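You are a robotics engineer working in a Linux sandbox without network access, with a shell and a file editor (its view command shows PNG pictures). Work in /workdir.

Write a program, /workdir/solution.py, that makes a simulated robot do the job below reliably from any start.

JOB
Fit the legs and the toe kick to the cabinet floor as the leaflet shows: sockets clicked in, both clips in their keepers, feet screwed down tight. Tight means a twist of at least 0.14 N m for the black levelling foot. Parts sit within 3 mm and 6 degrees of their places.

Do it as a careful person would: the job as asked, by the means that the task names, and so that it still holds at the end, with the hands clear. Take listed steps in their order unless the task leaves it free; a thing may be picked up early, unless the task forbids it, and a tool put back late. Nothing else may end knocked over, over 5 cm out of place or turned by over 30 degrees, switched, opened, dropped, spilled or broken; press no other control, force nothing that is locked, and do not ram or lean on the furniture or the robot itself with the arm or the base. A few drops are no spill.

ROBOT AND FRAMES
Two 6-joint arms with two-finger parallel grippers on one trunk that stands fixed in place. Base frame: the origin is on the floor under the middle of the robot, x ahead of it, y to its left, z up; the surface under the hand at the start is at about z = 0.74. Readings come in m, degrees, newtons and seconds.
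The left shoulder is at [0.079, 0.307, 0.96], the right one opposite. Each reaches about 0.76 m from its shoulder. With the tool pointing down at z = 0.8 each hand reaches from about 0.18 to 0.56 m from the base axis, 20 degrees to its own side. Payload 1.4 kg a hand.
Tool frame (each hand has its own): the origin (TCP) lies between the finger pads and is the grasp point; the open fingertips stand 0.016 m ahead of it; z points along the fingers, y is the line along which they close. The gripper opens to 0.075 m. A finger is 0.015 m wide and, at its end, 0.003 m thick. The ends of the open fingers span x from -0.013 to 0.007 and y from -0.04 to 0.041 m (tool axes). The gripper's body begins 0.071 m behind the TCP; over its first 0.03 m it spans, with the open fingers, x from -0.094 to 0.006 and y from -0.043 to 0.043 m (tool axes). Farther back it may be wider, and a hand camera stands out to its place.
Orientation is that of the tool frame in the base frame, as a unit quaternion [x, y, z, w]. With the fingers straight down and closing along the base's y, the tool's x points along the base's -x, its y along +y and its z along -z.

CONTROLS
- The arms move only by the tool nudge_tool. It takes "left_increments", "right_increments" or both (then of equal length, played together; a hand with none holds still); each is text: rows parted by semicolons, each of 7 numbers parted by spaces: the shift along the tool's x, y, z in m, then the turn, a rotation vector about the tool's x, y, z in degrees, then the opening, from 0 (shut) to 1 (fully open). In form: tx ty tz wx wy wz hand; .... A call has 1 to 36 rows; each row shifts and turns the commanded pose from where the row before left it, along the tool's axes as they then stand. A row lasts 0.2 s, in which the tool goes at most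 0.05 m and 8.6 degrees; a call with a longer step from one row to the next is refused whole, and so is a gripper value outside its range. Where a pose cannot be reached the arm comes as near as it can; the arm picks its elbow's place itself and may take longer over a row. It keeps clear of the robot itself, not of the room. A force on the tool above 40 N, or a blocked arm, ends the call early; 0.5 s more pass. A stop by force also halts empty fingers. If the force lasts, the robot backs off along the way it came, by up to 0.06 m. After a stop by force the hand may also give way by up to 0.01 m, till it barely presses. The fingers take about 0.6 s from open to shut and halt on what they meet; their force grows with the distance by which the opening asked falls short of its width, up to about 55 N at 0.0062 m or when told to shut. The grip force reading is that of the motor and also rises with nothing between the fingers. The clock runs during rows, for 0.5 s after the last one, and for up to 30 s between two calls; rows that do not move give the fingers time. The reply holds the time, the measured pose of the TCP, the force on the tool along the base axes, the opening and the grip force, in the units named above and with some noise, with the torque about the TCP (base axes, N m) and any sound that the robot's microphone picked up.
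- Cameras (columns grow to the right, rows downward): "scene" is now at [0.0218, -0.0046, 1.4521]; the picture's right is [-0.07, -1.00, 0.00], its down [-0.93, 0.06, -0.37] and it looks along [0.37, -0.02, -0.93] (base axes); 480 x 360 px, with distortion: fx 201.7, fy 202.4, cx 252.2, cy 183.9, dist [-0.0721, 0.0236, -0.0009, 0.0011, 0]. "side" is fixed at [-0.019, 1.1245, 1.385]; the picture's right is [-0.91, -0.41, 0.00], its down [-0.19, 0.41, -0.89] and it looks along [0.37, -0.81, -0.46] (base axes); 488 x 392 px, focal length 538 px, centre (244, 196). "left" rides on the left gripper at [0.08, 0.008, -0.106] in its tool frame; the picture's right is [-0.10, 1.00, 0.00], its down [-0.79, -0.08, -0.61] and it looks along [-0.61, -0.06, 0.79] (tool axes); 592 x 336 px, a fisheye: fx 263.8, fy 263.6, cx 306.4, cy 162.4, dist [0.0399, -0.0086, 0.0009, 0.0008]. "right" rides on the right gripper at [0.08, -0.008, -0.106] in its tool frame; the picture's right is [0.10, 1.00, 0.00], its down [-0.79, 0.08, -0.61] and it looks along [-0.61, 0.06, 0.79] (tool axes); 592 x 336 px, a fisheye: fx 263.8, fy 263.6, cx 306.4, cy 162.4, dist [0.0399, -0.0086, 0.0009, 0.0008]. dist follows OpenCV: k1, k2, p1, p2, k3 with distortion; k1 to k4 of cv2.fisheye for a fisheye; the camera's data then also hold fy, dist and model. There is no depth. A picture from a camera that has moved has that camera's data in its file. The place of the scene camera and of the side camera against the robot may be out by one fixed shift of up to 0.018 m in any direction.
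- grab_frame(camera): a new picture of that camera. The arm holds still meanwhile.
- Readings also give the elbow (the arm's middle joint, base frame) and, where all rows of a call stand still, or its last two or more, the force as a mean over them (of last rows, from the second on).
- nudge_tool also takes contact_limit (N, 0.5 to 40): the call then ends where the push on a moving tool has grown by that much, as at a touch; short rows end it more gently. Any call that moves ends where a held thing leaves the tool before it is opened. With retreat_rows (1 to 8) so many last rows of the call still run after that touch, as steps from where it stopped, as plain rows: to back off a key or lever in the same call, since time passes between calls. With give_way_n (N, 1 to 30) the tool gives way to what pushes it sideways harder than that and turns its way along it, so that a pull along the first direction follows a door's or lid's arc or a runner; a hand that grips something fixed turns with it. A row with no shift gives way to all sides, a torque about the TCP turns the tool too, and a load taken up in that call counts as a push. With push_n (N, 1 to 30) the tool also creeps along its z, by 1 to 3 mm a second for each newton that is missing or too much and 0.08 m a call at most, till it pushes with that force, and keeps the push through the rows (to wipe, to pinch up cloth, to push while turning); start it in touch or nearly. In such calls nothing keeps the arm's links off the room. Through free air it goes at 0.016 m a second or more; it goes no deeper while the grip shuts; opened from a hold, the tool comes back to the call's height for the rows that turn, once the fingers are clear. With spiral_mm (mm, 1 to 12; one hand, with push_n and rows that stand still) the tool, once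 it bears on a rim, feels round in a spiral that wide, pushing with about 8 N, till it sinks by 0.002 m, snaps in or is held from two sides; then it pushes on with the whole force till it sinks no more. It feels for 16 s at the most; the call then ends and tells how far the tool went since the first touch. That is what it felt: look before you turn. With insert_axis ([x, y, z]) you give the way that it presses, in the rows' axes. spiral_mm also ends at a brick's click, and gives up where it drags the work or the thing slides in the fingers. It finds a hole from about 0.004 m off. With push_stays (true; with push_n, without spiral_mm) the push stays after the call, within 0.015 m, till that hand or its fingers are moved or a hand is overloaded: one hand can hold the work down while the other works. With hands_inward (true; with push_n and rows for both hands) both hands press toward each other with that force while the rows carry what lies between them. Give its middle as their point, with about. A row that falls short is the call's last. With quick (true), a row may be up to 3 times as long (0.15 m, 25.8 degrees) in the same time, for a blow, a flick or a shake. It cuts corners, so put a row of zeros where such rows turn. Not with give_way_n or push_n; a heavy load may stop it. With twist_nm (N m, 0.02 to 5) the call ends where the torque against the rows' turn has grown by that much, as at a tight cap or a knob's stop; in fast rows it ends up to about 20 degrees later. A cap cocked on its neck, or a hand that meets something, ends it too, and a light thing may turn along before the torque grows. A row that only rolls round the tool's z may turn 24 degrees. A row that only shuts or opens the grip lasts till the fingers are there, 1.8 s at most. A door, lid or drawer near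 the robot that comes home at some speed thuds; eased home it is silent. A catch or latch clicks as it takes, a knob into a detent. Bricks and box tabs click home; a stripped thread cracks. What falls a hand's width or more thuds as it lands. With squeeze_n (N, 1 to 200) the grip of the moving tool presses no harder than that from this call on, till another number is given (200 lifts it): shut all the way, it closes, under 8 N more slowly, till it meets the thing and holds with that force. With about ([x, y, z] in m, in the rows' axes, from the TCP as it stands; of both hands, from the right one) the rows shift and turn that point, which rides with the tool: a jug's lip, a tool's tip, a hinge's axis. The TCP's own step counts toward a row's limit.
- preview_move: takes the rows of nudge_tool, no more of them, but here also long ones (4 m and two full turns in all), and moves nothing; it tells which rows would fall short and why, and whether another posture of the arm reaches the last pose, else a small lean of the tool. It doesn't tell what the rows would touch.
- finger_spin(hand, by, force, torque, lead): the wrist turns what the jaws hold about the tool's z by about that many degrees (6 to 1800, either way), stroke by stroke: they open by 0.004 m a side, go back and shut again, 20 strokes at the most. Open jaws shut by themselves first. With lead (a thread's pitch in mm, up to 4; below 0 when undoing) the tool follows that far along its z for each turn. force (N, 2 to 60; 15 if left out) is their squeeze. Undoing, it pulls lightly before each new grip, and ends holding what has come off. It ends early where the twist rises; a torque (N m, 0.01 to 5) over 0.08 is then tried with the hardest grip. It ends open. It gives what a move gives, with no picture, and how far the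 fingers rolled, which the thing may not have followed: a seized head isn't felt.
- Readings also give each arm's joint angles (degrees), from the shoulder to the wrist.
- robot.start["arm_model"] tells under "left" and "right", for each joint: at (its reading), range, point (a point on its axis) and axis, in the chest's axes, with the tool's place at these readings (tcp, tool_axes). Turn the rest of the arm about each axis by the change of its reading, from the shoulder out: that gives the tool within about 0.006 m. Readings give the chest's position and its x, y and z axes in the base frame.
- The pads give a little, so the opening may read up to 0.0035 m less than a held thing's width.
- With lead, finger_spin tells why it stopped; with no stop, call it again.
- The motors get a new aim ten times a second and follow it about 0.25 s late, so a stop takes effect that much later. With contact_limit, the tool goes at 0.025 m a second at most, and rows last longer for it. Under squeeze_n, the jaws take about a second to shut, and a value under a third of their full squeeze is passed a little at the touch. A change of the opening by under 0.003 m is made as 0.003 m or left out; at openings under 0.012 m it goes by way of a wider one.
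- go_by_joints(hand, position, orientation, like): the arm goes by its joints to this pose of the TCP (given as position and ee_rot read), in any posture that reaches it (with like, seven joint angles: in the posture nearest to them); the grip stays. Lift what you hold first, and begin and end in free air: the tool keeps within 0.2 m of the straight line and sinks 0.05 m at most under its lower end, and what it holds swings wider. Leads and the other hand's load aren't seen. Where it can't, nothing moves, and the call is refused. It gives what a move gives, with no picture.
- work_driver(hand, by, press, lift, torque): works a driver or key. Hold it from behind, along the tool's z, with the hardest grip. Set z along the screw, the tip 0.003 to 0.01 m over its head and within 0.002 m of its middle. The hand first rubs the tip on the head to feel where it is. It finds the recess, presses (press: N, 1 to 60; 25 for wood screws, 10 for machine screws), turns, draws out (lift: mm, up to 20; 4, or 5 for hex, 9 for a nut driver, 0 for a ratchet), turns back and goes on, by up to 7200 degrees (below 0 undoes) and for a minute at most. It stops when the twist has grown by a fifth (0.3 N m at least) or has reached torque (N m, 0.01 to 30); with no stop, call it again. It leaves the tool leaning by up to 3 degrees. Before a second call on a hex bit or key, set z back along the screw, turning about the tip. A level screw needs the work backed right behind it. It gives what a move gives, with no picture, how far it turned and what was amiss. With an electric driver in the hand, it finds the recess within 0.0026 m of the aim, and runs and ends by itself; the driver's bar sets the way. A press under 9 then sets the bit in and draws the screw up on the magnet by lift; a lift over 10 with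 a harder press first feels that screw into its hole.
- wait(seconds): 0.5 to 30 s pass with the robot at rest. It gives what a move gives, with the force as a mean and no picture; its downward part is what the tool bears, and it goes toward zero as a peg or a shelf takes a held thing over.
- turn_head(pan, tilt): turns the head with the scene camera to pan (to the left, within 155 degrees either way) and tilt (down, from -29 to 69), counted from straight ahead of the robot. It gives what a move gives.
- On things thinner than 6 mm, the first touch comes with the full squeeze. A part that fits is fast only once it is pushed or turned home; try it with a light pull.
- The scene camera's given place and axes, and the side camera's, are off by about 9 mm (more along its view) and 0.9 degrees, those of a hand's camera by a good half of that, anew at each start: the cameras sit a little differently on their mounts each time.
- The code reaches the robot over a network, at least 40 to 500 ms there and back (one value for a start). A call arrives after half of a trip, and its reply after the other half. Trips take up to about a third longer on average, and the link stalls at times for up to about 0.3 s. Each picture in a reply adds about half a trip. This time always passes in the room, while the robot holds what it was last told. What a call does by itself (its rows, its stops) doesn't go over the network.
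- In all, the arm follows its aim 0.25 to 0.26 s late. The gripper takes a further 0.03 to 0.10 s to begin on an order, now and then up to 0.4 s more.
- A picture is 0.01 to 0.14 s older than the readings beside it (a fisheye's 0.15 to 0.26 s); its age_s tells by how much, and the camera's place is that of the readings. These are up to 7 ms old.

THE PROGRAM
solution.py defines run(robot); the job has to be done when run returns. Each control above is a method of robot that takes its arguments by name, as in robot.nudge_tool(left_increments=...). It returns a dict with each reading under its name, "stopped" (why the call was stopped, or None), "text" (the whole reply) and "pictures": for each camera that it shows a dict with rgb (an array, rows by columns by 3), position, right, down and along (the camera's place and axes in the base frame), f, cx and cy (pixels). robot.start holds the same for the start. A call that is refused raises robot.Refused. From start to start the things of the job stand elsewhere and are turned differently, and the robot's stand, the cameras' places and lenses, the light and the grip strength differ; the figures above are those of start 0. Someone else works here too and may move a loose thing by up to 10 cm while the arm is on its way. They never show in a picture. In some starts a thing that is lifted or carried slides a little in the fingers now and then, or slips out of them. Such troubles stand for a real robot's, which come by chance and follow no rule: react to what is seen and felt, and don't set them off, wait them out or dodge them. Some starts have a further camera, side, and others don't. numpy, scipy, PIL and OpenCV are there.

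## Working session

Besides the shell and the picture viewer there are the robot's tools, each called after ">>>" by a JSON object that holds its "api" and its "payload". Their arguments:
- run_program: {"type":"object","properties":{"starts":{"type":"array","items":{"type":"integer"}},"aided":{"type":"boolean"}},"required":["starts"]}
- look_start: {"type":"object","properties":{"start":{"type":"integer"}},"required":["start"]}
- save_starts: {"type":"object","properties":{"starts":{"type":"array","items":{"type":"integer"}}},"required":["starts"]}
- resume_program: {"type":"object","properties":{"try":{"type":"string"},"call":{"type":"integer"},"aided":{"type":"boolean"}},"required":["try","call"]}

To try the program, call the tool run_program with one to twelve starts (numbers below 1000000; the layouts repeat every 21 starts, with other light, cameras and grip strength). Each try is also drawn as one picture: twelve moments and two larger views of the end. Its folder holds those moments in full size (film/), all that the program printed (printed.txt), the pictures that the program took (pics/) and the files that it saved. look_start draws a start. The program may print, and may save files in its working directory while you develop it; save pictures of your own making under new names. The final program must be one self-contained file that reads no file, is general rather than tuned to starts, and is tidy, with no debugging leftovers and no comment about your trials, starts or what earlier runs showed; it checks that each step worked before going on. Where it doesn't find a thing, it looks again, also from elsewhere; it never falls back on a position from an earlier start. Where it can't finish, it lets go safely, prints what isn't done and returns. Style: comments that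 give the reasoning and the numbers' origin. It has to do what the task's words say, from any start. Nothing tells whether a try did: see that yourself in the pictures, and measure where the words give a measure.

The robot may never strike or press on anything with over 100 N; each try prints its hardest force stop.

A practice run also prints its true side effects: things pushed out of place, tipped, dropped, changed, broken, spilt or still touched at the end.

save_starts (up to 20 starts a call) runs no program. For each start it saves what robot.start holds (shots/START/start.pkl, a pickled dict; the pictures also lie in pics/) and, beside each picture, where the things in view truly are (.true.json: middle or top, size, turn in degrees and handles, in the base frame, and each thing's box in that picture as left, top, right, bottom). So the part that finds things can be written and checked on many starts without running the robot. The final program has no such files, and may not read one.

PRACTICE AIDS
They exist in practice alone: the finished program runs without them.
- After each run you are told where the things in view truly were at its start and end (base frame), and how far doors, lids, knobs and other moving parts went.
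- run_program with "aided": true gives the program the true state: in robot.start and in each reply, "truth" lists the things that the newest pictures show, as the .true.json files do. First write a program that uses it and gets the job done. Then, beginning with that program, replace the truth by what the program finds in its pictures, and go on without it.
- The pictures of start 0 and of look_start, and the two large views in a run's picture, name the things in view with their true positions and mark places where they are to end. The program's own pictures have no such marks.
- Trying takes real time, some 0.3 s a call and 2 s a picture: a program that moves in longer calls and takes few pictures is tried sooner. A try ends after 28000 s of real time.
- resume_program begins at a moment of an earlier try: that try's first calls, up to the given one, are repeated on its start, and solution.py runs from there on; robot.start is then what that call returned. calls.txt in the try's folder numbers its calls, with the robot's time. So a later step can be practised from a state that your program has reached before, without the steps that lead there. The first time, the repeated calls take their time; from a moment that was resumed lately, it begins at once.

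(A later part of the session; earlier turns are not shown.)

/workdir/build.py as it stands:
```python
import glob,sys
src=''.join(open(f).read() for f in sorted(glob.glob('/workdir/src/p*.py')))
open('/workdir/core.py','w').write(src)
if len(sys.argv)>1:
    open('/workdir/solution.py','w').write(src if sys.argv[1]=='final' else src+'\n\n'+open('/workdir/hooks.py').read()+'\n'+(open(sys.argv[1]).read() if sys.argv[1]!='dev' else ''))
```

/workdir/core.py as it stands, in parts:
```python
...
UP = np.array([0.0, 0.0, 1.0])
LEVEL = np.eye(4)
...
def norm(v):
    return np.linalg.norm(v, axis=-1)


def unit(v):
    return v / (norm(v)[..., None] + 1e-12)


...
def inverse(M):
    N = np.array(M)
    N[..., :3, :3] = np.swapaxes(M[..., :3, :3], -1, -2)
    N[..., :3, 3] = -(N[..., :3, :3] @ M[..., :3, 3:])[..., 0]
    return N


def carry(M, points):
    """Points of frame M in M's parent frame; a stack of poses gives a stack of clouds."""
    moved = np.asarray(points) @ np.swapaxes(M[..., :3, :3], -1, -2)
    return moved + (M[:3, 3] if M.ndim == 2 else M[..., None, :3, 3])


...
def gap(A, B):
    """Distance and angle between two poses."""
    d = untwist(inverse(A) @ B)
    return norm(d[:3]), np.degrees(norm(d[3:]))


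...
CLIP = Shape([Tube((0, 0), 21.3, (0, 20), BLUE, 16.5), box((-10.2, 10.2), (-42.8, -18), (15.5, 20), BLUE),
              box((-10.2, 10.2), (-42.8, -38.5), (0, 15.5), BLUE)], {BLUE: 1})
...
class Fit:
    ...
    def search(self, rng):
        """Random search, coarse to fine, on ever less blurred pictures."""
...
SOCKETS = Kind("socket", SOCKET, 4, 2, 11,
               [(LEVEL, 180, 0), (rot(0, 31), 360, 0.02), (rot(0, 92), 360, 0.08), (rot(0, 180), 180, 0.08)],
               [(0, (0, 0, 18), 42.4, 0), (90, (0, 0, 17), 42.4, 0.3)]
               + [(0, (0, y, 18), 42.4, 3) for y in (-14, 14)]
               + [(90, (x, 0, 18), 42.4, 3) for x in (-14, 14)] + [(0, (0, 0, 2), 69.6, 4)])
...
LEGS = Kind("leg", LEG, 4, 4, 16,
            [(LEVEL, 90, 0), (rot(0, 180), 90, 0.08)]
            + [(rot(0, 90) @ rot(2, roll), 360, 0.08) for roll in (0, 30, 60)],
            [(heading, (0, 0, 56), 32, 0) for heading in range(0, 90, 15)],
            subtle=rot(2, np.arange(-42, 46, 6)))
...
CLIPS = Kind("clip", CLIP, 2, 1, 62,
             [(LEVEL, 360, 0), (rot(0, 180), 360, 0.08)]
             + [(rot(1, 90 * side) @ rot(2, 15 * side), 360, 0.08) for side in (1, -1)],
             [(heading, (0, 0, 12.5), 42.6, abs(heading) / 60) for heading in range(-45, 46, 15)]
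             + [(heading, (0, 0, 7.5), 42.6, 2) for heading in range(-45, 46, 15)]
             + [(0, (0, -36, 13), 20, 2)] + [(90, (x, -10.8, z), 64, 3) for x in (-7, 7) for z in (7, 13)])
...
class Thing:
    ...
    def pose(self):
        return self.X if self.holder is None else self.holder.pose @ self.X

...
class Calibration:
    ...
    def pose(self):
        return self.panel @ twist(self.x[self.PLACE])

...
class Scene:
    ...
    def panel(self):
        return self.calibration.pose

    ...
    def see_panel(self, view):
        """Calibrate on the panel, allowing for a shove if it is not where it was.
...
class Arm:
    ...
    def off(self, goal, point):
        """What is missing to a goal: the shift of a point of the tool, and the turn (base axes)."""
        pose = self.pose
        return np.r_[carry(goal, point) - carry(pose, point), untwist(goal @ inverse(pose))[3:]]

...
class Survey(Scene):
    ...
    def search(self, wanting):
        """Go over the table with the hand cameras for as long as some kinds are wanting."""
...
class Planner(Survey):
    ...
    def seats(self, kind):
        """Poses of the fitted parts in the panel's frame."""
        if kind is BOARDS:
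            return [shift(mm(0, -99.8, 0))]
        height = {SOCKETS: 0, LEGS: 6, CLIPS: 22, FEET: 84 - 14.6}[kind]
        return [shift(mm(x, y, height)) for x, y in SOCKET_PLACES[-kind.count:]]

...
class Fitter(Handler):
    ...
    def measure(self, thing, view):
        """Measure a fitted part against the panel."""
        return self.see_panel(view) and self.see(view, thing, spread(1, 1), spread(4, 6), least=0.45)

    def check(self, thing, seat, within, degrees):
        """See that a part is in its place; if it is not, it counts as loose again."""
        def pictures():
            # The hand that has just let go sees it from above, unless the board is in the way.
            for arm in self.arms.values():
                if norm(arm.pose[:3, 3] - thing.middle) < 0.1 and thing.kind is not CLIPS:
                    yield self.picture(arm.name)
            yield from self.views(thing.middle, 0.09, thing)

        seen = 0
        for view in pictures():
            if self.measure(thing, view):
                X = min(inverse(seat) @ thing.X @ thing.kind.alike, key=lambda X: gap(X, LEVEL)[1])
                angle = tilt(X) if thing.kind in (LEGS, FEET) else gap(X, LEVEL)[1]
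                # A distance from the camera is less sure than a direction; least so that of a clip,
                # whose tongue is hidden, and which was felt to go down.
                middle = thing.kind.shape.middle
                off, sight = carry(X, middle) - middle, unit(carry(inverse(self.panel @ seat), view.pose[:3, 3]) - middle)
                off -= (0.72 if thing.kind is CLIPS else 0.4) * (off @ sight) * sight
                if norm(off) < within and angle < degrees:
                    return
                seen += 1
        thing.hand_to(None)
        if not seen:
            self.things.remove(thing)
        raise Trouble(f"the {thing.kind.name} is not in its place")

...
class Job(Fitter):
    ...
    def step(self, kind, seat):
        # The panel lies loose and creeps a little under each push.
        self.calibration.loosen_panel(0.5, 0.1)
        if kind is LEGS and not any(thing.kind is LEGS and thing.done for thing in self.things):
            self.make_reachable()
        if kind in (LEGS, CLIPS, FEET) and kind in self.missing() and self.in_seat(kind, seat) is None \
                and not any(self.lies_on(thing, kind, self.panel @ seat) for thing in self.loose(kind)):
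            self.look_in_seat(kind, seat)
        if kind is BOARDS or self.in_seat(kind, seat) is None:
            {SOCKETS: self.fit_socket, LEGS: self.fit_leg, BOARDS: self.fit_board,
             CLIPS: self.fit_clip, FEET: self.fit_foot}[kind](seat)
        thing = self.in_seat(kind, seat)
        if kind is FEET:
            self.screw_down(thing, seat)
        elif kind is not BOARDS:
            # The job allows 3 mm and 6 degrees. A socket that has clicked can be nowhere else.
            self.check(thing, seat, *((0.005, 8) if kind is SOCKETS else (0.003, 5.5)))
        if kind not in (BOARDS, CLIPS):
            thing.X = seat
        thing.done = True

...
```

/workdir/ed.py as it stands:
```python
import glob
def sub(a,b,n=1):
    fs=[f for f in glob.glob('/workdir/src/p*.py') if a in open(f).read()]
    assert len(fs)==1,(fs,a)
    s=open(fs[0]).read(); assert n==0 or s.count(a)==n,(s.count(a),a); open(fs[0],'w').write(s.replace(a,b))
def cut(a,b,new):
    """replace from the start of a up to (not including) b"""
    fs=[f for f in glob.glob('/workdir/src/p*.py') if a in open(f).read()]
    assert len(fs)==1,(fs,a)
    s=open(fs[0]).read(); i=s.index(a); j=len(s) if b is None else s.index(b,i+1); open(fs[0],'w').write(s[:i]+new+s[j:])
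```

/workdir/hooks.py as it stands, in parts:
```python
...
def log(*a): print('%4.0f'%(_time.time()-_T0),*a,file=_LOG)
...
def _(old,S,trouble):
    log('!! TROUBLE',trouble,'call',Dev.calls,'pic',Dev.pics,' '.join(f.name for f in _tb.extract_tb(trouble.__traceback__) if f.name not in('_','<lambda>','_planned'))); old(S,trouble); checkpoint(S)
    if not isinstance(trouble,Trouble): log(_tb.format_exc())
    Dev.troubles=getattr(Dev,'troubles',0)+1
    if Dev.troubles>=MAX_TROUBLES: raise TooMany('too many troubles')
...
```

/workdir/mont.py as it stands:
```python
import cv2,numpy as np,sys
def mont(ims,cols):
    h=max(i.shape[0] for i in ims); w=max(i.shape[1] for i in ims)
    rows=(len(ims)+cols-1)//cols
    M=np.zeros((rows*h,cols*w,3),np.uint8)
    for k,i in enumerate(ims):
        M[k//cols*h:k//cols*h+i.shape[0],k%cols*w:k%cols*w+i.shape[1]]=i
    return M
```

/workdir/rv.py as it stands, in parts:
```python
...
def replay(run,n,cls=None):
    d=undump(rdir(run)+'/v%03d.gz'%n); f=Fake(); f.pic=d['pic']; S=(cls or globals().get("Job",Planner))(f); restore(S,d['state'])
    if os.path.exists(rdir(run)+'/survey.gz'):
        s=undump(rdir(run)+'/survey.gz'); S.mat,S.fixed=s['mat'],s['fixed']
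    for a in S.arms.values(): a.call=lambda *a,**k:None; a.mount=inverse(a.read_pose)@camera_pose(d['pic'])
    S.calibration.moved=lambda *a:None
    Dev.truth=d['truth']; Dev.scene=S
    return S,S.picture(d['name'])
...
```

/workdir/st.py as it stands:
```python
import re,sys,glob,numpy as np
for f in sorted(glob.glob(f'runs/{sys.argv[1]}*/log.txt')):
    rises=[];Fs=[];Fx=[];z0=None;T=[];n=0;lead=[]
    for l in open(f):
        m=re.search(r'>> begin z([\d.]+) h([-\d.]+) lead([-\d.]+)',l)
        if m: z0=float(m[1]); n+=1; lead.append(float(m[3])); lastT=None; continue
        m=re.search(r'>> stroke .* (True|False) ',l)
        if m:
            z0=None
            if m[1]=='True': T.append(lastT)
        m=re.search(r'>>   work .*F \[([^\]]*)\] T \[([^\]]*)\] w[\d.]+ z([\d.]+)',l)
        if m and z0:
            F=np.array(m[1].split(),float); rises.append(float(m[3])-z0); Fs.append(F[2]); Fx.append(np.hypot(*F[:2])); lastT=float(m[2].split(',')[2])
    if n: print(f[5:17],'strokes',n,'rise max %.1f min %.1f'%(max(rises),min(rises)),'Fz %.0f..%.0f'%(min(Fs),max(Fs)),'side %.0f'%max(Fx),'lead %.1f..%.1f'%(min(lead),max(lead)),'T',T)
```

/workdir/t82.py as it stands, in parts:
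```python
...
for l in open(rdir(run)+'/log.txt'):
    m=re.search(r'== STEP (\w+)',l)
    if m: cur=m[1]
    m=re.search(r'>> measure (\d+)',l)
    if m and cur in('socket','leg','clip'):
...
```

>>> {"api": "resume_program", "payload": {"try": "083_start257", "call": 630}}

```text
start 257: the program ran to its end; ended at 1446 s after 63 calls; force stops 0; side effects: none; picture: runs/085_start257/film.png
truly, at the start (base frame, m): cabinet floor panel middle [0.514, 0.037, 0.749], turned -91.0 degrees; grey cabinet leg middle [0.317, 0.207, 0.779], turned 151.0 degrees; grey cabinet leg middle [0.517, 0.341, 0.779], turned -138.0 degrees; grey cabinet leg middle [0.666, -0.434, 0.779], turned -156.0 degrees; grey cabinet leg middle [0.348, -0.379, 0.779], turned -131.0 degrees; blue toe kick clip middle [0.628, 0.34, 0.75], turned 174.0 degrees; blue toe kick clip middle [0.439, -0.329, 0.75], turned -101.0 degrees; brown toe kick board middle [0.308, -0.136, 0.782], turned 96.0 degrees; black leg socket middle [0.689, -0.145, 0.756], turned 125.0 degrees; black levelling foot middle [0.338, 0.321, 0.755], turned 39.0 degrees; black leg socket middle [0.712, -0.312, 0.756], turned -3.0 degrees; black levelling foot middle [0.619, 0.535, 0.755], turned 108.0 degrees; black leg socket middle [0.56, -0.235, 0.759], turned -90.0 degrees; black levelling foot middle [0.565, 0.462, 0.757], turned -22.0 degrees; black leg socket middle [0.793, -0.238, 0.756], turned 17.0 degrees; black levelling foot middle [0.42, 0.323, 0.755], turned -64.0 degrees
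truly, at the end (base frame, m): cabinet floor panel middle [0.514, 0.037, 0.749], turned -91.0 degrees; grey cabinet leg middle [0.47, 0.167, 0.803], turned 179.0 degrees; grey cabinet leg middle [0.595, 0.166, 0.803], turned 179.0 degrees; grey cabinet leg middle [0.467, -0.093, 0.803], turned -91.0 degrees; grey cabinet leg middle [0.593, -0.094, 0.803], turned 179.0 degrees; blue toe kick clip middle [0.456, -0.094, 0.79], turned -90.0 degrees; blue toe kick clip middle [0.459, 0.166, 0.79], turned -88.0 degrees; brown toe kick board middle [0.419, 0.036, 0.8], turned -91.0 degrees; black leg socket middle [0.47, 0.167, 0.764], turned -91.0 degrees; black levelling foot middle [0.338, 0.321, 0.755], turned 39.0 degrees; black leg socket middle [0.593, -0.094, 0.764], turned 89.0 degrees; black levelling foot middle [0.619, 0.535, 0.755], turned 108.0 degrees; black leg socket middle [0.595, 0.166, 0.764], turned -91.0 degrees; black levelling foot middle [0.565, 0.462, 0.757], turned -22.0 degrees; black leg socket middle [0.468, -0.093, 0.764], turned 89.0 degrees; black levelling foot middle [0.42, 0.323, 0.755], turned -64.0 degrees
Not done: the foot at [-0.1  0.1] m from the panel's middle.
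Not done: the foot at [0.1 0.1] m from the panel's middle.
Not done: the foot at [-0.1 -0. ] m from the panel's middle.
Not done: the foot at [ 0.1 -0. ] m from the panel's middle.
```

```bash
cd /workdir; grep -E "^ *[0-9]+ (==|!!|>>|plan)" runs/085_start257/log.txt | cut -c1-150 | head -40; cut -c1-200 tmp/paper37.txt | tail -45
```

```text
 545 == STEP clip [470. 169.] call 630 t0 cpu1
 548 == look_in_seat clip True
 551 >> measure 2 True q0.79 [-1.1 -0.3  4.3] [0.3 1.5 1.5] no truth
 551 == result clip True [-1.1 -0.3  4.3] [0.3 1.5 1.5] no truth
 551 == STEP clip [467. -91.] call 636 t1303 cpu3
 553 plan clip [627 340 750] left c10.4 g59 w0.5 lean30 room11 roll52 -> lean30 room29 roll-17 [ 320 -100  740] STAGE 1.6s
 562 plan clip [629 343 750] left c10.5 g59 w0.5 lean30 room10 roll52 -> lean30 room29 roll-17 [ 320 -100  740] STAGE 1.7s
 567 >> grasped clip w40.9 call 644
 574 >> watch 4 q0.94 [   6.1 -145.3   -9.1] [  0.4   0.1 134.9] no truth
 579 >> lower 762.6:1.9 759.5:1.0 757.8:1.0 756.0:2.4 755.6:5.6 [  12.5 -148.4  -40.3] [ -0.8   0.1 134.2]
 580 plan clip [ 326 -110  750] right c3.0 g288 w0.0 lean7 room23 roll92 -> lean7 room16 roll-28 [467 -91 779] final 0.0s
 588 plan clip [ 334 -107  750] right c3.1 g288 w0.0 lean8 room24 roll92 -> lean7 room16 roll-28 [467 -92 779] final 0.0s
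 591 >> grasped clip w40.8 call 665
 596 >> watch 6 q0.71 [ 0.2 -1.4 87.7] [ 0.3 -0.4  0.6] no truth
 600 >> watch 7 q0.65 [ 0.3 -0.  70. ] [ 0.4 -0.7  1.5] no truth
 609 >>   work 675 [-1.5  0.7 52.9] [-0.1  0.4  0.2] F [-1.7  0.   1.1] T [0.0, 0.02, 0.03] w40.8 z832.3
 611 >>   work 676 [-1.9 -0.6 18.4] [-0.2  0.3  0.4] F [-0.2 -0.4  0.6] T [-0.06, 0.02, 0.0] w40.8 z797.9
 613 >>   work 677 [-0.2 -1.2  0.9] [-0.3 -0.1  0.4] F [0.2 0.4 4.8] T [-0.1, -0.05, -0.02] w40.8 z780.3
 617 >> measure 8 True q0.77 [ 2.4 -0.4  1.3] [ 1.  -2.4  0.6] no truth
 617 == result clip True [ 2.4 -0.4  1.3] [ 1.  -2.4  0.6] no truth
 617 == STEP toe kick [413.  39.] call 682 t1412 cpu13
 630 >> check_board [ 0.6 -0.1 -0.2] [-0.1 -0.1  0.1] no truth
 630 == result toe kick True [ 0.6 -0.1 -0.2] [-0.1 -0.1  0.1] no truth
Not done: a socket has come unclicked.
12 L 12 ok 15s {}
Not done: a socket has come unclicked.
13 L 13 ok 17s {'shove leg [477. 329.]': 1}
14 L 14 FAIL 1 70s {'shove leg [665. 309.]': 1, 'no foot can be taken: <lambda> _ step f bring approach <lambda> <lambda> _planned plan cheapest': 11}
Not done: a socket has come unclicked.
15 L 15 ok 19s {}
Not done: a socket has come unclicked.
16 L 16 ok 23s {'shove leg [389. 446.]': 1}
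Not done: a socket has come unclicked.
17 L 17 ok 20s {'shove clip [444. 403.]': 1}
Not done: a socket has come unclicked.
18 L 18 ok 19s {'shove socket [ 219. -380.]': 1}
Not done: a socket has come unclicked.
19 L 19 ok 17s {'shove socket [ 221. -257.]': 1}
Not done: a socket has come unclicked.
20 L 20 ok 21s {'shove foot [663. 444.]': 1}
Not done: a socket has come unclicked.
21 L 0 ok 27s {'shove leg [474. 225.]': 1}
Not done: a socket has come unclicked.
22 L 1 ok 19s {'shove foot [648. 121.]': 1}
Not done: a socket has come unclicked.
23 L 2 ok 19s {'no free way for the left hand: <lambda> _ step f bring carry_out travel route': 1}
Not done: a socket has come unclicked.
24 L 3 ok 22s {}
Not done: a socket has come unclicked.
25 L 4 ok 23s {'shove leg [ 233. -379.]': 1}
Not done: a socket has come unclicked.
26 L 5 ok 27s {'shove socket [ 642. -377.]': 1}
Not done: a socket has come unclicked.
27 L 6 ok 17s {'shove foot [626. 316.]': 1}
Not done: a socket has come unclicked.
28 L 7 ok 13s {}
Not done: a socket has come unclicked.
29 L 8 ok 17s {'shove foot [594. 197.]': 1}
Not done: a socket has come unclicked.
30 L 9 ok 10s {}
Not done: a socket has come unclicked.
31 L 10 ok 22s {'shove leg [466. 541.]': 1}
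Not done: a socket has come unclicked.
32 L 11 ok 19s {'shove foot [220. 498.]': 1}
Not done: a socket has come unclicked.
33 L 12 ok 13s {'shove foot [522. 478.]': 1}
Not done: a socket has come unclicked.
34 L 13 ok 17s {'shove foot [365. 474.]': 1}
```

```bash
cd /workdir && grep -v "unclicked" tmp/paper37.txt | grep -v " ok " | cut -c1-250; grep -c " ok " tmp/paper37.txt; cat > t83.py <<'E'
from rv import *; import rv; rv.log=lambda *a:None
import re
for d in sorted(sum((glob.glob(f'runs/{p}*') for p in sys.argv[1:]),[])):
    if not os.path.exists(d+'/log.txt'): continue
    run=d[5:]; cur=None; out=[]
    for l in open(d+'/log.txt'):
        m=re.search(r'== STEP (\w+)',l)
        if m: cur=m[1]
        if '!! TROUBLE' in l and 'not in its place' in l and cur=='clip': out.append('FAILED')
        m=re.search(r'>> measure (\d+)',l)
        if m and cur=='clip':
            try:
                S,v=replay(run,int(m[1])); S.see_panel(v)
                t=min((t for t in S.things if t.kind is CLIPS and t.holder is S.calibration),key=lambda t:norm(t.middle-carry(v.pose,[0,0.03,0.2])))
            except Exception as e: continue
            seat=min(S.seats(CLIPS),key=lambda X:norm((X-t.X)[:3,3]))
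            if not S.measure(t,v): out.append('unseen'); continue
            X=inverse(seat)@t.X; mid=CLIP.middle; off=carry(X,mid)-mid; s=unit(carry(inverse(S.panel@seat),v.pose[:3,3])-mid)
            perp=off-(off@s)*s; up=unit(UP-s[2]*s)
            out.append('[sl%.0f al%.1f up%.1f side%.1f ang%.1f st%.1f]'%(np.degrees(np.arccos(s[2])),off@s*1e3,perp@up*1e3,perp@np.cross(up,s)*1e3,gap(X,LEVEL)[1],norm(off-0.72*(off@s)*s)*1e3))
    if out: print(run,' '.join(out),flush=True)
E
python3 build.py; (python3 t83.py 083 079 > tmp/c1.txt 2>&1 &  python3 t83.py 076 075 074 073 072 071 > tmp/c2.txt 2>&1; wait); cat tmp/c1.txt tmp/c2.txt | cut -c1-330
```

```text
14 L 14 FAIL 1 70s {'shove leg [665. 309.]': 1, 'no foot can be taken: <lambda> _ step f bring approach <lambda> <lambda> _planned plan cheapest': 11}
34
079_start234 [sl19 al1.2 up-0.2 side1.1 ang1.5 st1.2] [sl18 al3.1 up-0.4 side0.3 ang1.0 st1.0]
079_start235 [sl38 al3.2 up-0.3 side0.0 ang1.9 st1.0] [sl38 al4.5 up-1.2 side0.5 ang1.9 st1.8] [sl18 al2.8 up-0.7 side-0.3 ang1.8 st1.1]
079_start236 [sl15 al2.3 up0.4 side0.7 ang1.7 st1.0] [sl15 al3.5 up0.5 side-0.7 ang2.1 st1.3] [sl30 al-0.6 up-0.7 side-0.6 ang2.0 st1.0]
079_start237 [sl38 al2.1 up-0.7 side-0.7 ang1.6 st1.2] [sl18 al1.4 up-0.0 side-0.4 ang1.5 st0.5]
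079_start238 [sl18 al2.3 up-0.4 side-0.9 ang2.6 st1.2] [sl17 al0.7 up1.1 side-1.0 ang3.9 st1.5]
079_start239 [sl28 al2.1 up-1.2 side0.8 ang1.7 st1.6] [sl18 al1.1 up0.1 side-0.7 ang2.5 st0.7]
079_start240 [sl28 al2.4 up0.2 side-0.6 ang1.8 st0.9] [sl18 al4.2 up-0.8 side0.9 ang1.2 st1.6]
079_start241 [sl18 al3.2 up-0.8 side0.8 ang1.6 st1.5] [sl28 al3.5 up-0.5 side0.7 ang1.9 st1.3]
083_start257 [sl16 al5.9 up2.5 side-0.3 ang2.8 st3.0] [sl17 al8.6 up2.0 side1.6 ang5.2 st3.5] [sl17 al8.7 up1.4 side-1.2 ang6.4 st3.1] FAILED
083_start258 [sl39 al2.3 up-0.8 side0.5 ang1.6 st1.2] [sl18 al0.3 up0.8 side-0.7 ang1.0 st1.1]
083_start259 [sl19 al1.8 up-0.3 side-1.2 ang1.1 st1.4] [sl28 al-0.2 up-0.7 side0.4 ang2.6 st0.8]
083_start260 [sl29 al-1.4 up-0.7 side-0.3 ang3.3 st0.9] [sl19 al0.8 up0.1 side0.5 ang1.5 st0.6]
083_start261 [sl28 al2.6 up-0.2 side0.6 ang2.2 st1.0] [sl17 al3.3 up-0.7 side-0.1 ang1.8 st1.2]
083_start262 [sl18 al1.9 up0.6 side0.7 ang1.6 st1.1] [sl27 al0.6 up-0.7 side1.4 ang2.4 st1.6]
083_start271 [sl18 al1.1 up0.5 side0.1 ang2.8 st0.6] [sl18 al1.3 up-0.5 side-1.0 ang2.7 st1.1]
083_start274 [sl17 al2.2 up-0.7 side0.5 ang0.8 st1.1] [sl17 al4.1 up-0.7 side0.7 ang1.8 st1.5]
071_start200 [sl19 al1.1 up0.1 side-1.0 ang2.8 st1.0] [sl19 al0.1 up-0.2 side-1.7 ang1.8 st1.7]
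071_start203 [sl18 al3.0 up0.3 side0.7 ang3.1 st1.1] [sl10 al3.6 up-0.1 side-0.6 ang2.1 st1.2] [sl53 al2.5 up-0.4 side-0.0 ang2.7 st0.8]
071_start206 [sl29 al2.6 up-1.4 side0.1 ang2.6 st1.6] [sl18 al2.0 up-0.9 side0.2 ang2.4 st1.1]
072_start206 [sl28 al3.4 up-0.6 side0.4 ang2.5 st1.2] [sl8 al2.1 up-1.0 side0.4 ang2.3 st1.2]
072_start209 [sl19 al1.4 up-0.9 side0.6 ang2.0 st1.1] [sl28 al1.9 up-1.5 side-0.1 ang2.8 st1.6]
072_start210 [sl29 al1.4 up0.8 side-0.0 ang2.5 st0.9] [sl28 al0.4 up-1.2 side0.5 ang1.9 st1.3]
072_start215 [sl19 al5.0 up-0.1 side0.1 ang2.0 st1.4] [sl28 al2.2 up-0.8 side0.4 ang3.0 st1.1]
072_start217 [sl28 al1.0 up-0.9 side-0.5 ang1.6 st1.0] [sl18 al3.2 up-0.3 side-0.1 ang1.1 st0.9] [sl17 al1.7 up-0.0 side0.9 ang1.3 st1.0]
```

```bash
cd /workdir && cat > ed39.py <<'E'
from ed import *
sub('''            # The job allows 3 mm and 6 degrees. A socket that has clicked can be nowhere else.
            self.check(thing, seat, *((0.005, 8) if kind is SOCKETS else (0.003, 5.5)))
''','''            # The job allows 3 mm and 6 degrees. A socket that has clicked can be nowhere else.
            # A tongue on its keeper's rim keeps the clip 7 mm up, of which a steep view shows 3.
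            self.check(thing, seat, *{SOCKETS: (0.005, 8), LEGS: (0.003, 5.5), CLIPS: (0.0022, 5)}[kind])
''')
E
python3 ed39.py && python3 build.py dev && python3 lint.py 130; cp -r src src_086
```

```text
unbound []
unused ['_']
no such attr []
long [] lines 2908
```

>>> {"api": "run_program", "payload": {"starts": [278,280,292,295,287,293,294,275]}}

```text
start 278: the program ran to its end; ended at 2859 s after 1207 calls; force stops 0; side effects: none; picture: runs/086_start278/film.png
truly, at the start (base frame, m): cabinet floor panel middle [0.514, 0.037, 0.749], turned -91.0 degrees; grey cabinet leg middle [0.317, 0.207, 0.779], turned 151.0 degrees; grey cabinet leg middle [0.517, 0.341, 0.779], turned -138.0 degrees; grey cabinet leg middle [0.666, -0.434, 0.779], turned -156.0 degrees; grey cabinet leg middle [0.348, -0.379, 0.779], turned -131.0 degrees; blue toe kick clip middle [0.628, 0.34, 0.75], turned 174.0 degrees; blue toe kick clip middle [0.439, -0.329, 0.75], turned -101.0 degrees; brown toe kick board middle [0.308, -0.136, 0.782], turned 96.0 degrees; black leg socket middle [0.689, -0.145, 0.756], turned 125.0 degrees; black levelling foot middle [0.338, 0.321, 0.755], turned 39.0 degrees; black leg socket middle [0.712, -0.312, 0.756], turned -3.0 degrees; black levelling foot middle [0.619, 0.535, 0.755], turned 108.0 degrees; black leg socket middle [0.56, -0.235, 0.759], turned -90.0 degrees; black levelling foot middle [0.565, 0.462, 0.757], turned -22.0 degrees; black leg socket middle [0.793, -0.238, 0.756], turned 17.0 degrees; black levelling foot middle [0.42, 0.323, 0.755], turned -64.0 degrees
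truly, at the end (base frame, m): cabinet floor panel middle [0.514, 0.037, 0.749], turned -91.0 degrees; grey cabinet leg middle [0.47, 0.167, 0.803], turned 179.0 degrees; grey cabinet leg middle [0.595, 0.166, 0.803], turned 179.0 degrees; grey cabinet leg middle [0.468, -0.093, 0.803], turned 179.0 degrees; grey cabinet leg middle [0.593, -0.094, 0.803], turned 178.0 degrees; blue toe kick clip middle [0.457, -0.093, 0.79], turned -90.0 degrees; blue toe kick clip middle [0.459, 0.167, 0.79], turned -90.0 degrees; brown toe kick board middle [0.42, 0.036, 0.8], turned -90.0 degrees; black leg socket middle [0.47, 0.167, 0.764], turned -91.0 degrees; black levelling foot middle [0.593, -0.094, 0.843], turned -69.0 degrees; black leg socket middle [0.593, -0.094, 0.764], turned 89.0 degrees; black levelling foot middle [0.468, -0.093, 0.843], turned 32.0 degrees; black leg socket middle [0.595, 0.166, 0.764], turned -91.0 degrees; black levelling foot middle [0.47, 0.167, 0.843], turned -139.0 degrees; black leg socket middle [0.468, -0.093, 0.764], turned 89.0 degrees; black levelling foot middle [0.595, 0.166, 0.843], turned -79.0 degrees

start 280: the program ran to its end; ended at 2352 s after 1121 calls; force stops 0; side effects: none; picture: runs/086_start280/film.png
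truly, at the start (base frame, m): cabinet floor panel middle [0.466, -0.081, 0.749], turned -89.0 degrees; grey cabinet leg middle [0.522, 0.386, 0.779], turned -20.0 degrees; grey cabinet leg middle [0.439, 0.226, 0.779], turned -111.0 degrees; grey cabinet leg middle [0.312, -0.528, 0.779], turned -60.0 degrees; grey cabinet leg middle [0.511, -0.45, 0.779], turned -61.0 degrees; blue toe kick clip middle [0.549, 0.169, 0.75], turned -73.0 degrees; blue toe kick clip middle [0.682, -0.356, 0.75], turned 88.0 degrees; brown toe kick board middle [0.283, 0.071, 0.782], turned -94.0 degrees; black leg socket middle [0.35, -0.335, 0.759], turned -90.0 degrees; black levelling foot middle [0.529, 0.271, 0.757], turned -135.0 degrees; black leg socket middle [0.262, -0.369, 0.756], turned 44.0 degrees; black levelling foot middle [0.336, 0.409, 0.755], turned 138.0 degrees; black leg socket middle [0.413, -0.592, 0.756], turned -106.0 degrees; black levelling foot middle [0.662, 0.231, 0.755], turned 120.0 degrees; black leg socket middle [0.59, -0.335, 0.759], turned -90.0 degrees; black levelling foot middle [0.612, 0.43, 0.755], turned 105.0 degrees
truly, at the end (base frame, m): cabinet floor panel middle [0.466, -0.081, 0.749], turned -89.0 degrees; grey cabinet leg middle [0.42, 0.049, 0.803], turned -89.0 degrees; grey cabinet leg middle [0.545, 0.05, 0.803], turned -90.0 degrees; grey cabinet leg middle [0.547, -0.21, 0.803], turned 1.0 degrees; grey cabinet leg middle [0.421, -0.211, 0.803], turned 0.0 degrees; blue toe kick clip middle [0.411, -0.211, 0.79], turned -89.0 degrees; blue toe kick clip middle [0.408, 0.049, 0.79], turned -90.0 degrees; brown toe kick board middle [0.372, -0.082, 0.8], turned -90.0 degrees; black leg socket middle [0.422, -0.211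, 0.764], turned -90.0 degrees; black levelling foot middle [0.545, 0.05, 0.843], turned -109.0 degrees; black leg socket middle [0.544, 0.05, 0.764], turned 91.0 degrees; black levelling foot middle [0.547, -0.21, 0.843], turned 92.0 degrees; black leg socket middle [0.547, -0.21, 0.764], turned -90.0 degrees; black levelling foot middle [0.421, -0.211, 0.843], turned -75.0 degrees; black leg socket middle [0.419, 0.049, 0.764], turned -89.0 degrees; black levelling foot middle [0.42, 0.049, 0.843], turned 46.0 degrees

start 292: the program ran to its end; ended at 2384 s after 961 calls; force stops 0; side effects: none; picture: runs/086_start292/film.png
truly, at the start (base frame, m): cabinet floor panel middle [0.414, -0.046, 0.749], turned -90.0 degrees; grey cabinet leg middle [0.442, 0.24, 0.779], turned -31.0 degrees; grey cabinet leg middle [0.655, 0.257, 0.779], turned 145.0 degrees; grey cabinet leg middle [0.408, -0.43, 0.779], turned -70.0 degrees; grey cabinet leg middle [0.3, -0.491, 0.779], turned -155.0 degrees; blue toe kick clip middle [0.578, 0.042, 0.75], turned -10.0 degrees; blue toe kick clip middle [0.518, -0.528, 0.75], turned 68.0 degrees; brown toe kick board middle [0.23, 0.058, 0.782], turned -91.0 degrees; black leg socket middle [0.253, -0.406, 0.756], turned 101.0 degrees; black levelling foot middle [0.193, 0.315, 0.755], turned 105.0 degrees; black leg socket middle [0.209, -0.204, 0.756], turned -45.0 degrees; black levelling foot middle [0.516, 0.222, 0.755], turned -78.0 degrees; black leg socket middle [0.624, -0.374, 0.756], turned 52.0 degrees; black levelling foot middle [0.606, 0.389, 0.755], turned -119.0 degrees; black leg socket middle [0.497, -0.411, 0.756], turned 141.0 degrees; black levelling foot middle [0.386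, 0.41, 0.755], turned -64.0 degrees
truly, at the end (base frame, m): cabinet floor panel middle [0.414, -0.046, 0.749], turned -90.0 degrees; grey cabinet leg middle [0.493, 0.084, 0.803], turned -89.0 degrees; grey cabinet leg middle [0.368, 0.084, 0.803], turned 88.0 degrees; grey cabinet leg middle [0.494, -0.176, 0.803], turned 1.0 degrees; grey cabinet leg middle [0.369, -0.176, 0.803], turned -91.0 degrees; blue toe kick clip middle [0.357, 0.084, 0.79], turned -92.0 degrees; blue toe kick clip middle [0.358, -0.176, 0.79], turned -91.0 degrees; brown toe kick board middle [0.319, -0.046, 0.8], turned -90.0 degrees; black leg socket middle [0.494, -0.176, 0.764], turned 90.0 degrees; black levelling foot middle [0.368, 0.084, 0.843], turned -17.0 degrees; black leg socket middle [0.368, 0.084, 0.764], turned 90.0 degrees; black levelling foot middle [0.494, -0.176, 0.843], turned -166.0 degrees; black leg socket middle [0.493, 0.084, 0.764], turned 90.0 degrees; black levelling foot middle [0.369, -0.176, 0.843], turned 166.0 degrees; black leg socket middle [0.369, -0.176, 0.764], turned 90.0 degrees; black levelling foot middle [0.493, 0.084, 0.843], turned 102.0 degrees

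start 295: the program ran to its end; ended at 2293 s after 1131 calls; force stops 0; side effects: none; picture: runs/086_start295/film.png
truly, at the start (base frame, m): cabinet floor panel middle [0.448, 0.055, 0.749], turned -86.0 degrees; grey cabinet leg middle [0.625, 0.315, 0.779], turned 93.0 degrees; grey cabinet leg middle [0.684, 0.356, 0.779], turned -36.0 degrees; grey cabinet leg middle [0.249, -0.212, 0.779], turned 28.0 degrees; grey cabinet leg middle [0.732, -0.266, 0.779], turned -26.0 degrees; blue toe kick clip middle [0.666, 0.449, 0.75], turned 136.0 degrees; blue toe kick clip middle [0.479, -0.377, 0.75], turned 39.0 degrees; brown toe kick board middle [0.255, 0.093, 0.782], turned -90.0 degrees; black leg socket middle [0.343, -0.361, 0.756], turned 103.0 degrees; black levelling foot middle [0.536, 0.352, 0.755], turned -11.0 degrees; black leg socket middle [0.536, -0.304, 0.756], turned 176.0 degrees; black levelling foot middle [0.364, 0.329, 0.755], turned 173.0 degrees; black leg socket middle [0.629, -0.11, 0.756], turned -97.0 degrees; black levelling foot middle [0.639, 0.06, 0.755], turned 21.0 degrees; black leg socket middle [0.663, -0.225, 0.756], turned 75.0 degrees; black levelling foot middle [0.417, 0.456, 0.757], turned -26.0 degrees
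truly, at the end (base frame, m): cabinet floor panel middle [0.448, 0.055, 0.749], turned -86.0 degrees; grey cabinet leg middle [0.519, 0.19, 0.803], turned 93.0 degrees; grey cabinet leg middle [0.412, -0.078, 0.803], turned -86.0 degrees; grey cabinet leg middle [0.536, -0.07, 0.803], turned 93.0 degrees; grey cabinet leg middle [0.394, 0.182, 0.803], turned 3.0 degrees; blue toe kick clip middle [0.383, 0.181, 0.79], turned -85.0 degrees; blue toe kick clip middle [0.401, -0.079, 0.79], turned -86.0 degrees; brown toe kick board middle [0.354, 0.049, 0.8], turned -86.0 degrees; black leg socket middle [0.519, 0.19, 0.764], turned 94.0 degrees; black levelling foot middle [0.412, -0.078, 0.843], turned 37.0 degrees; black leg socket middle [0.536, -0.07, 0.764], turned -86.0 degrees; black levelling foot middle [0.519, 0.19, 0.843], turned -125.0 degrees; black leg socket middle [0.411, -0.078, 0.764], turned -86.0 degrees; black levelling foot middle [0.394, 0.182, 0.843], turned -112.0 degrees; black leg socket middle [0.394, 0.182, 0.764], turned 93.0 degrees; black levelling foot middle [0.536, -0.07, 0.843], turned -39.0 degrees

start 287: the program ran to its end; ended at 2473 s after 1214 calls; force stops 0; side effects: none; picture: runs/086_start287/film.png
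truly, at the start (base frame, m): cabinet floor panel middle [0.525, 0.102, 0.749], turned 85.0 degrees; grey cabinet leg middle [0.599, 0.424, 0.779], turned -3.0 degrees; grey cabinet leg middle [0.626, 0.346, 0.779], turned -67.0 degrees; grey cabinet leg middle [0.312, -0.148, 0.779], turned 110.0 degrees; grey cabinet leg middle [0.49, -0.349, 0.779], turned 51.0 degrees; blue toe kick clip middle [0.804, 0.373, 0.75], turned 98.0 degrees; blue toe kick clip middle [0.697, -0.261, 0.75], turned 129.0 degrees; brown toe kick board middle [0.319, 0.113, 0.782], turned -84.0 degrees; black leg socket middle [0.406, -0.33, 0.756], turned -36.0 degrees; black levelling foot middle [0.387, 0.352, 0.755], turned 163.0 degrees; black leg socket middle [0.781, -0.167, 0.756], turned -1.0 degrees; black levelling foot middle [0.557, 0.572, 0.755], turned 68.0 degrees; black leg socket middle [0.556, -0.393, 0.756], turned 94.0 degrees; black levelling foot middle [0.532, 0.367, 0.755], turned -141.0 degrees; black leg socket middle [0.595, -0.258, 0.758], turned 94.0 degrees; black levelling foot middle [0.406, 0.578, 0.755], turned 65.0 degrees
truly, at the end (base frame, m): cabinet floor panel middle [0.498, 0.105, 0.749], turned 84.0 degrees; grey cabinet leg middle [0.432, 0.242, 0.803], turned -6.0 degrees; grey cabinet leg middle [0.404, -0.015, 0.803], turned -96.0 degrees; grey cabinet leg middle [0.556, 0.229, 0.803], turned 174.0 degrees; grey cabinet leg middle [0.529, -0.029, 0.803], turned 84.0 degrees; blue toe kick clip middle [0.539, -0.029, 0.79], turned 85.0 degrees; blue toe kick clip middle [0.566, 0.228, 0.79], turned 84.0 degrees; brown toe kick board middle [0.59, 0.096, 0.8], turned 84.0 degrees; black leg socket middle [0.557, 0.229, 0.764], turned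 -96.0 degrees; black levelling foot middle [0.556, 0.229, 0.843], turned 96.0 degrees; black leg socket middle [0.405, -0.016, 0.764], turned 84.0 degrees; black levelling foot middle [0.404, -0.015, 0.843], turned -15.0 degrees; black leg socket middle [0.432, 0.243, 0.764], turned 84.0 degrees; black levelling foot middle [0.529, -0.029, 0.843], turned 167.0 degrees; black leg socket middle [0.529, -0.029, 0.764], turned 84.0 degrees; black levelling foot middle [0.432, 0.242, 0.843], turned -90.0 degrees

start 293: the program ran to its end; ended at 2338 s after 1049 calls; force stops 0; side effects: none; picture: runs/086_start293/film.png
truly, at the start (base frame, m): cabinet floor panel middle [0.541, -0.022, 0.749], turned 92.0 degrees; grey cabinet leg middle [0.608, 0.3, 0.779], turned 86.0 degrees; grey cabinet leg middle [0.38, 0.072, 0.779], turned 17.0 degrees; grey cabinet leg middle [0.283, -0.195, 0.779], turned -81.0 degrees; grey cabinet leg middle [0.464, -0.384, 0.779], turned -31.0 degrees; blue toe kick clip middle [0.437, 0.237, 0.75], turned 117.0 degrees; blue toe kick clip middle [0.278, -0.354, 0.75], turned -67.0 degrees; brown toe kick board middle [0.302, 0.067, 0.782], turned -88.0 degrees; black leg socket middle [0.254, -0.442, 0.756], turned -70.0 degrees; black levelling foot middle [0.475, 0.441, 0.755], turned -5.0 degrees; black leg socket middle [0.594, -0.373, 0.756], turned -48.0 degrees; black levelling foot middle [0.348, 0.443, 0.755], turned 112.0 degrees; black leg socket middle [0.374, -0.209, 0.758], turned 96.0 degrees; black levelling foot middle [0.271, 0.308, 0.755], turned 103.0 degrees; black leg socket middle [0.521, -0.475, 0.756], turned 30.0 degrees; black levelling foot middle [0.615, 0.441, 0.755],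 turned 114.0 degrees
truly, at the end (base frame, m): cabinet floor panel middle [0.516, -0.026, 0.749], turned 91.0 degrees; grey cabinet leg middle [0.433, 0.103, 0.803], turned 91.0 degrees; grey cabinet leg middle [0.558, 0.105, 0.803], turned 1.0 degrees; grey cabinet leg middle [0.437, -0.156, 0.803], turned 1.0 degrees; grey cabinet leg middle [0.562, -0.155, 0.803], turned 1.0 degrees; blue toe kick clip middle [0.568, 0.105, 0.79], turned 91.0 degrees; blue toe kick clip middle [0.572, -0.155, 0.79], turned 91.0 degrees; brown toe kick board middle [0.607, -0.025, 0.8], turned 91.0 degrees; black leg socket middle [0.433, 0.103, 0.764], turned -89.0 degrees; black levelling foot middle [0.437, -0.156, 0.843], turned -94.0 degrees; black leg socket middle [0.558, 0.105, 0.764], turned -89.0 degrees; black levelling foot middle [0.558, 0.105, 0.843], turned 23.0 degrees; black leg socket middle [0.438, -0.157, 0.764], turned 91.0 degrees; black levelling foot middle [0.562, -0.155, 0.843], turned -77.0 degrees; black leg socket middle [0.563, -0.155, 0.764], turned 91.0 degrees; black levelling foot middle [0.433, 0.103, 0.843], turned 55.0 degrees

start 294: the program ran to its end; ended at 2992 s after 1373 calls; force stops 1, the hardest at 44 N; side effects: none; picture: runs/086_start294/film.png
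truly, at the start (base frame, m): cabinet floor panel middle [0.513, -0.071, 0.749], turned -95.0 degrees; grey cabinet leg middle [0.465, 0.269, 0.779], turned -39.0 degrees; grey cabinet leg middle [0.299, 0.234, 0.779], turned -51.0 degrees; grey cabinet leg middle [0.421, -0.478, 0.779], turned -125.0 degrees; grey cabinet leg middle [0.5, -0.436, 0.779], turned -87.0 degrees; blue toe kick clip middle [0.622, 0.221, 0.75], turned 58.0 degrees; blue toe kick clip middle [0.68, -0.411, 0.75], turned 116.0 degrees; brown toe kick board middle [0.307, -0.008, 0.782], turned -93.0 degrees; black leg socket middle [0.352, -0.387, 0.756], turned -14.0 degrees; black levelling foot middle [0.396, 0.426, 0.755], turned -164.0 degrees; black leg socket middle [0.48, -0.335, 0.759], turned -90.0 degrees; black levelling foot middle [0.53, 0.19, 0.755], turned 26.0 degrees; black leg socket middle [0.52, -0.519, 0.756], turned -37.0 degrees; black levelling foot middle [0.507, 0.416, 0.755], turned 15.0 degrees; black leg socket middle [0.785, -0.345, 0.756], turned 161.0 degrees; black levelling foot middle [0.698, 0.061, 0.755], turned 177.0 degrees
truly, at the end (base frame, m): cabinet floor panel middle [0.513, -0.071, 0.749], turned -95.0 degrees; grey cabinet leg middle [0.603, 0.052, 0.803], turned -93.0 degrees; grey cabinet leg middle [0.479, 0.062, 0.803], turned -4.0 degrees; grey cabinet leg middle [0.581, -0.207, 0.803], turned -96.0 degrees; grey cabinet leg middle [0.457, -0.197, 0.803], turned -96.0 degrees; blue toe kick clip middle [0.467, 0.063, 0.79], turned -95.0 degrees; blue toe kick clip middle [0.446, -0.196, 0.79], turned -95.0 degrees; brown toe kick board middle [0.419, -0.064, 0.8], turned -95.0 degrees; black leg socket middle [0.582, -0.207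, 0.764], turned 85.0 degrees; black levelling foot middle [0.479, 0.062, 0.843], turned 148.0 degrees; black leg socket middle [0.603, 0.052, 0.764], turned 85.0 degrees; black levelling foot middle [0.603, 0.052, 0.843], turned -6.0 degrees; black leg socket middle [0.478, 0.062, 0.764], turned -95.0 degrees; black levelling foot middle [0.457, -0.197, 0.843], turned 9.0 degrees; black leg socket middle [0.457, -0.197, 0.764], turned 85.0 degrees; black levelling foot middle [0.581, -0.207, 0.843], turned 112.0 degrees
Setback: the right hand has met something.

start 275: the program ran to its end; ended at 2076 s after 992 calls; force stops 1, the hardest at 44 N; side effects: none; picture: runs/086_start275/film.png
truly, at the start (base frame, m): cabinet floor panel middle [0.414, 0.094, 0.749], turned 90.0 degrees; grey cabinet leg middle [0.682, 0.429, 0.779], turned -175.0 degrees; grey cabinet leg middle [0.472, 0.36, 0.779], turned -69.0 degrees; grey cabinet leg middle [0.424, -0.32, 0.779], turned 102.0 degrees; grey cabinet leg middle [0.488, -0.42, 0.779], turned 33.0 degrees; blue toe kick clip middle [0.587, 0.375, 0.75], turned 59.0 degrees; blue toe kick clip middle [0.653, -0.342, 0.75], turned 116.0 degrees; brown toe kick board middle [0.217, 0.145, 0.782], turned -80.0 degrees; black leg socket middle [0.321, -0.304, 0.756], turned -179.0 degrees; black levelling foot middle [0.334, 0.355, 0.755], turned -46.0 degrees; black leg socket middle [0.227, -0.268, 0.756], turned 96.0 degrees; black levelling foot middle [0.419, 0.575, 0.755], turned -105.0 degrees; black leg socket middle [0.208, -0.102, 0.756], turned 68.0 degrees; black levelling foot middle [0.247, 0.508, 0.757], turned -140.0 degrees; black leg socket middle [0.584, -0.051,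 0.756], turned -82.0 degrees; black levelling foot middle [0.372, 0.467, 0.76], turned -162.0 degrees
truly, at the end (base frame, m): cabinet floor panel middle [0.414, 0.094, 0.749], turned 90.0 degrees; grey cabinet leg middle [0.334, 0.224, 0.803], turned 88.0 degrees; grey cabinet leg middle [0.459, 0.224, 0.803], turned -90.0 degrees; grey cabinet leg middle [0.459, -0.036, 0.803], turned 91.0 degrees; grey cabinet leg middle [0.334, -0.036, 0.803], turned 91.0 degrees; blue toe kick clip middle [0.47, 0.224, 0.79], turned 90.0 degrees; blue toe kick clip middle [0.47, -0.036, 0.79], turned 91.0 degrees; brown toe kick board middle [0.508, 0.094, 0.8], turned 90.0 degrees; black leg socket middle [0.459, -0.036, 0.764], turned -90.0 degrees; black levelling foot middle [0.459, 0.224, 0.843], turned -61.0 degrees; black leg socket middle [0.334, 0.224, 0.764], turned 90.0 degrees; black levelling foot middle [0.334, -0.036, 0.843], turned 166.0 degrees; black leg socket middle [0.459, 0.224, 0.764], turned 90.0 degrees; black levelling foot middle [0.459, -0.036, 0.843], turned 101.0 degrees; black leg socket middle [0.334, -0.036, 0.764], turned -90.0 degrees; black levelling foot middle [0.334, 0.224, 0.843], turned -135.0 degrees
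Setback: the right arm was stopped on its way: out of reach.
Setback: the left hand has met something.
Setback: the foot is not in the fingers as it should be.
```

```bash
cd /workdir; for d in runs/086_*; do echo "--- $d snaps $(grep -c 'heard:[^|]*snap' $d/log.txt) pops $(grep -c 'heard:[^|]*pop' $d/log.txt) thuds $(grep -c 'heard:[^|]*thud' $d/log.txt) leant $(grep -c leant $d/log.txt)"; grep -E "!! TROUBLE|passed its limit|look_in_seat" $d/log.txt | cut -c1-210; done; python3 st.py 086
```

```text
--- runs/086_start275 snaps 4 pops 0 thuds 0 leant 0
 232 !! TROUBLE the right arm was stopped on its way: out of reach call 132 pic 30 attempt step fit_socket bring approach travel follow
 483   call 354 nudge_tool {} stopped in row 3 (left hand): the force on the tool passed its limit at 44 N (the readings are from after the stop); the commanded pose is now the measured one
 484 !! TROUBLE the left hand has met something call 355 pic 61 attempt step fit_board place_board line_up settle come_again
 870 !! TROUBLE the foot is not in the fingers as it should be call 634 pic 94 attempt step fit_foot enter line_up watch
--- runs/086_start278 snaps 4 pops 0 thuds 0 leant 0
--- runs/086_start280 snaps 4 pops 0 thuds 0 leant 0
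--- runs/086_start287 snaps 4 pops 0 thuds 0 leant 0
--- runs/086_start292 snaps 4 pops 0 thuds 0 leant 0
--- runs/086_start293 snaps 4 pops 0 thuds 0 leant 0
--- runs/086_start294 snaps 4 pops 0 thuds 0 leant 0
 696   call 459 nudge_tool {} stopped in row 7 (right hand): the force on the tool passed its limit at 44 N (the readings are from after the stop); the commanded pose is now the measured one
 696 !! TROUBLE the right hand has met something call 460 pic 74 attempt step fit_clip bring carry_out grasp close_on settle come_again
--- runs/086_start295 snaps 4 pops 0 thuds 0 leant 0
086_start275 strokes 28 rise max 0.4 min -8.1 Fz -4..16 side 7 lead -3.2..11.1 T [0.65, 0.51, 0.56, 0.55]
086_start278 strokes 41 rise max 6.1 min -5.1 Fz -2..10 side 8 lead -3.7..9.8 T [0.51, 0.62, 0.52, 0.49]
086_start280 strokes 38 rise max 3.0 min -5.6 Fz -3..12 side 9 lead -2.0..5.9 T [0.47, 0.54, 0.46, 0.63]
086_start287 strokes 31 rise max 1.0 min -4.4 Fz -2..10 side 8 lead -2.8..6.9 T [0.61, 0.51, 0.54, 0.56]
086_start292 strokes 28 rise max 0.4 min -6.0 Fz -1..8 side 7 lead -2.7..5.0 T [0.56, 0.47, 0.59, 0.53]
086_start293 strokes 27 rise max -0.3 min -4.6 Fz -2..11 side 7 lead -4.3..5.8 T [0.6, 0.57, 0.48, 0.63]
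086_start294 strokes 46 rise max 7.4 min -6.5 Fz -3..11 side 8 lead -8.0..4.4 T [0.66, 0.53, 0.6, 0.6]
086_start295 strokes 32 rise max 3.7 min -5.4 Fz -1..10 side 8 lead -4.2..3.6 T [0.54, 0.55, 0.61, 0.58]
```

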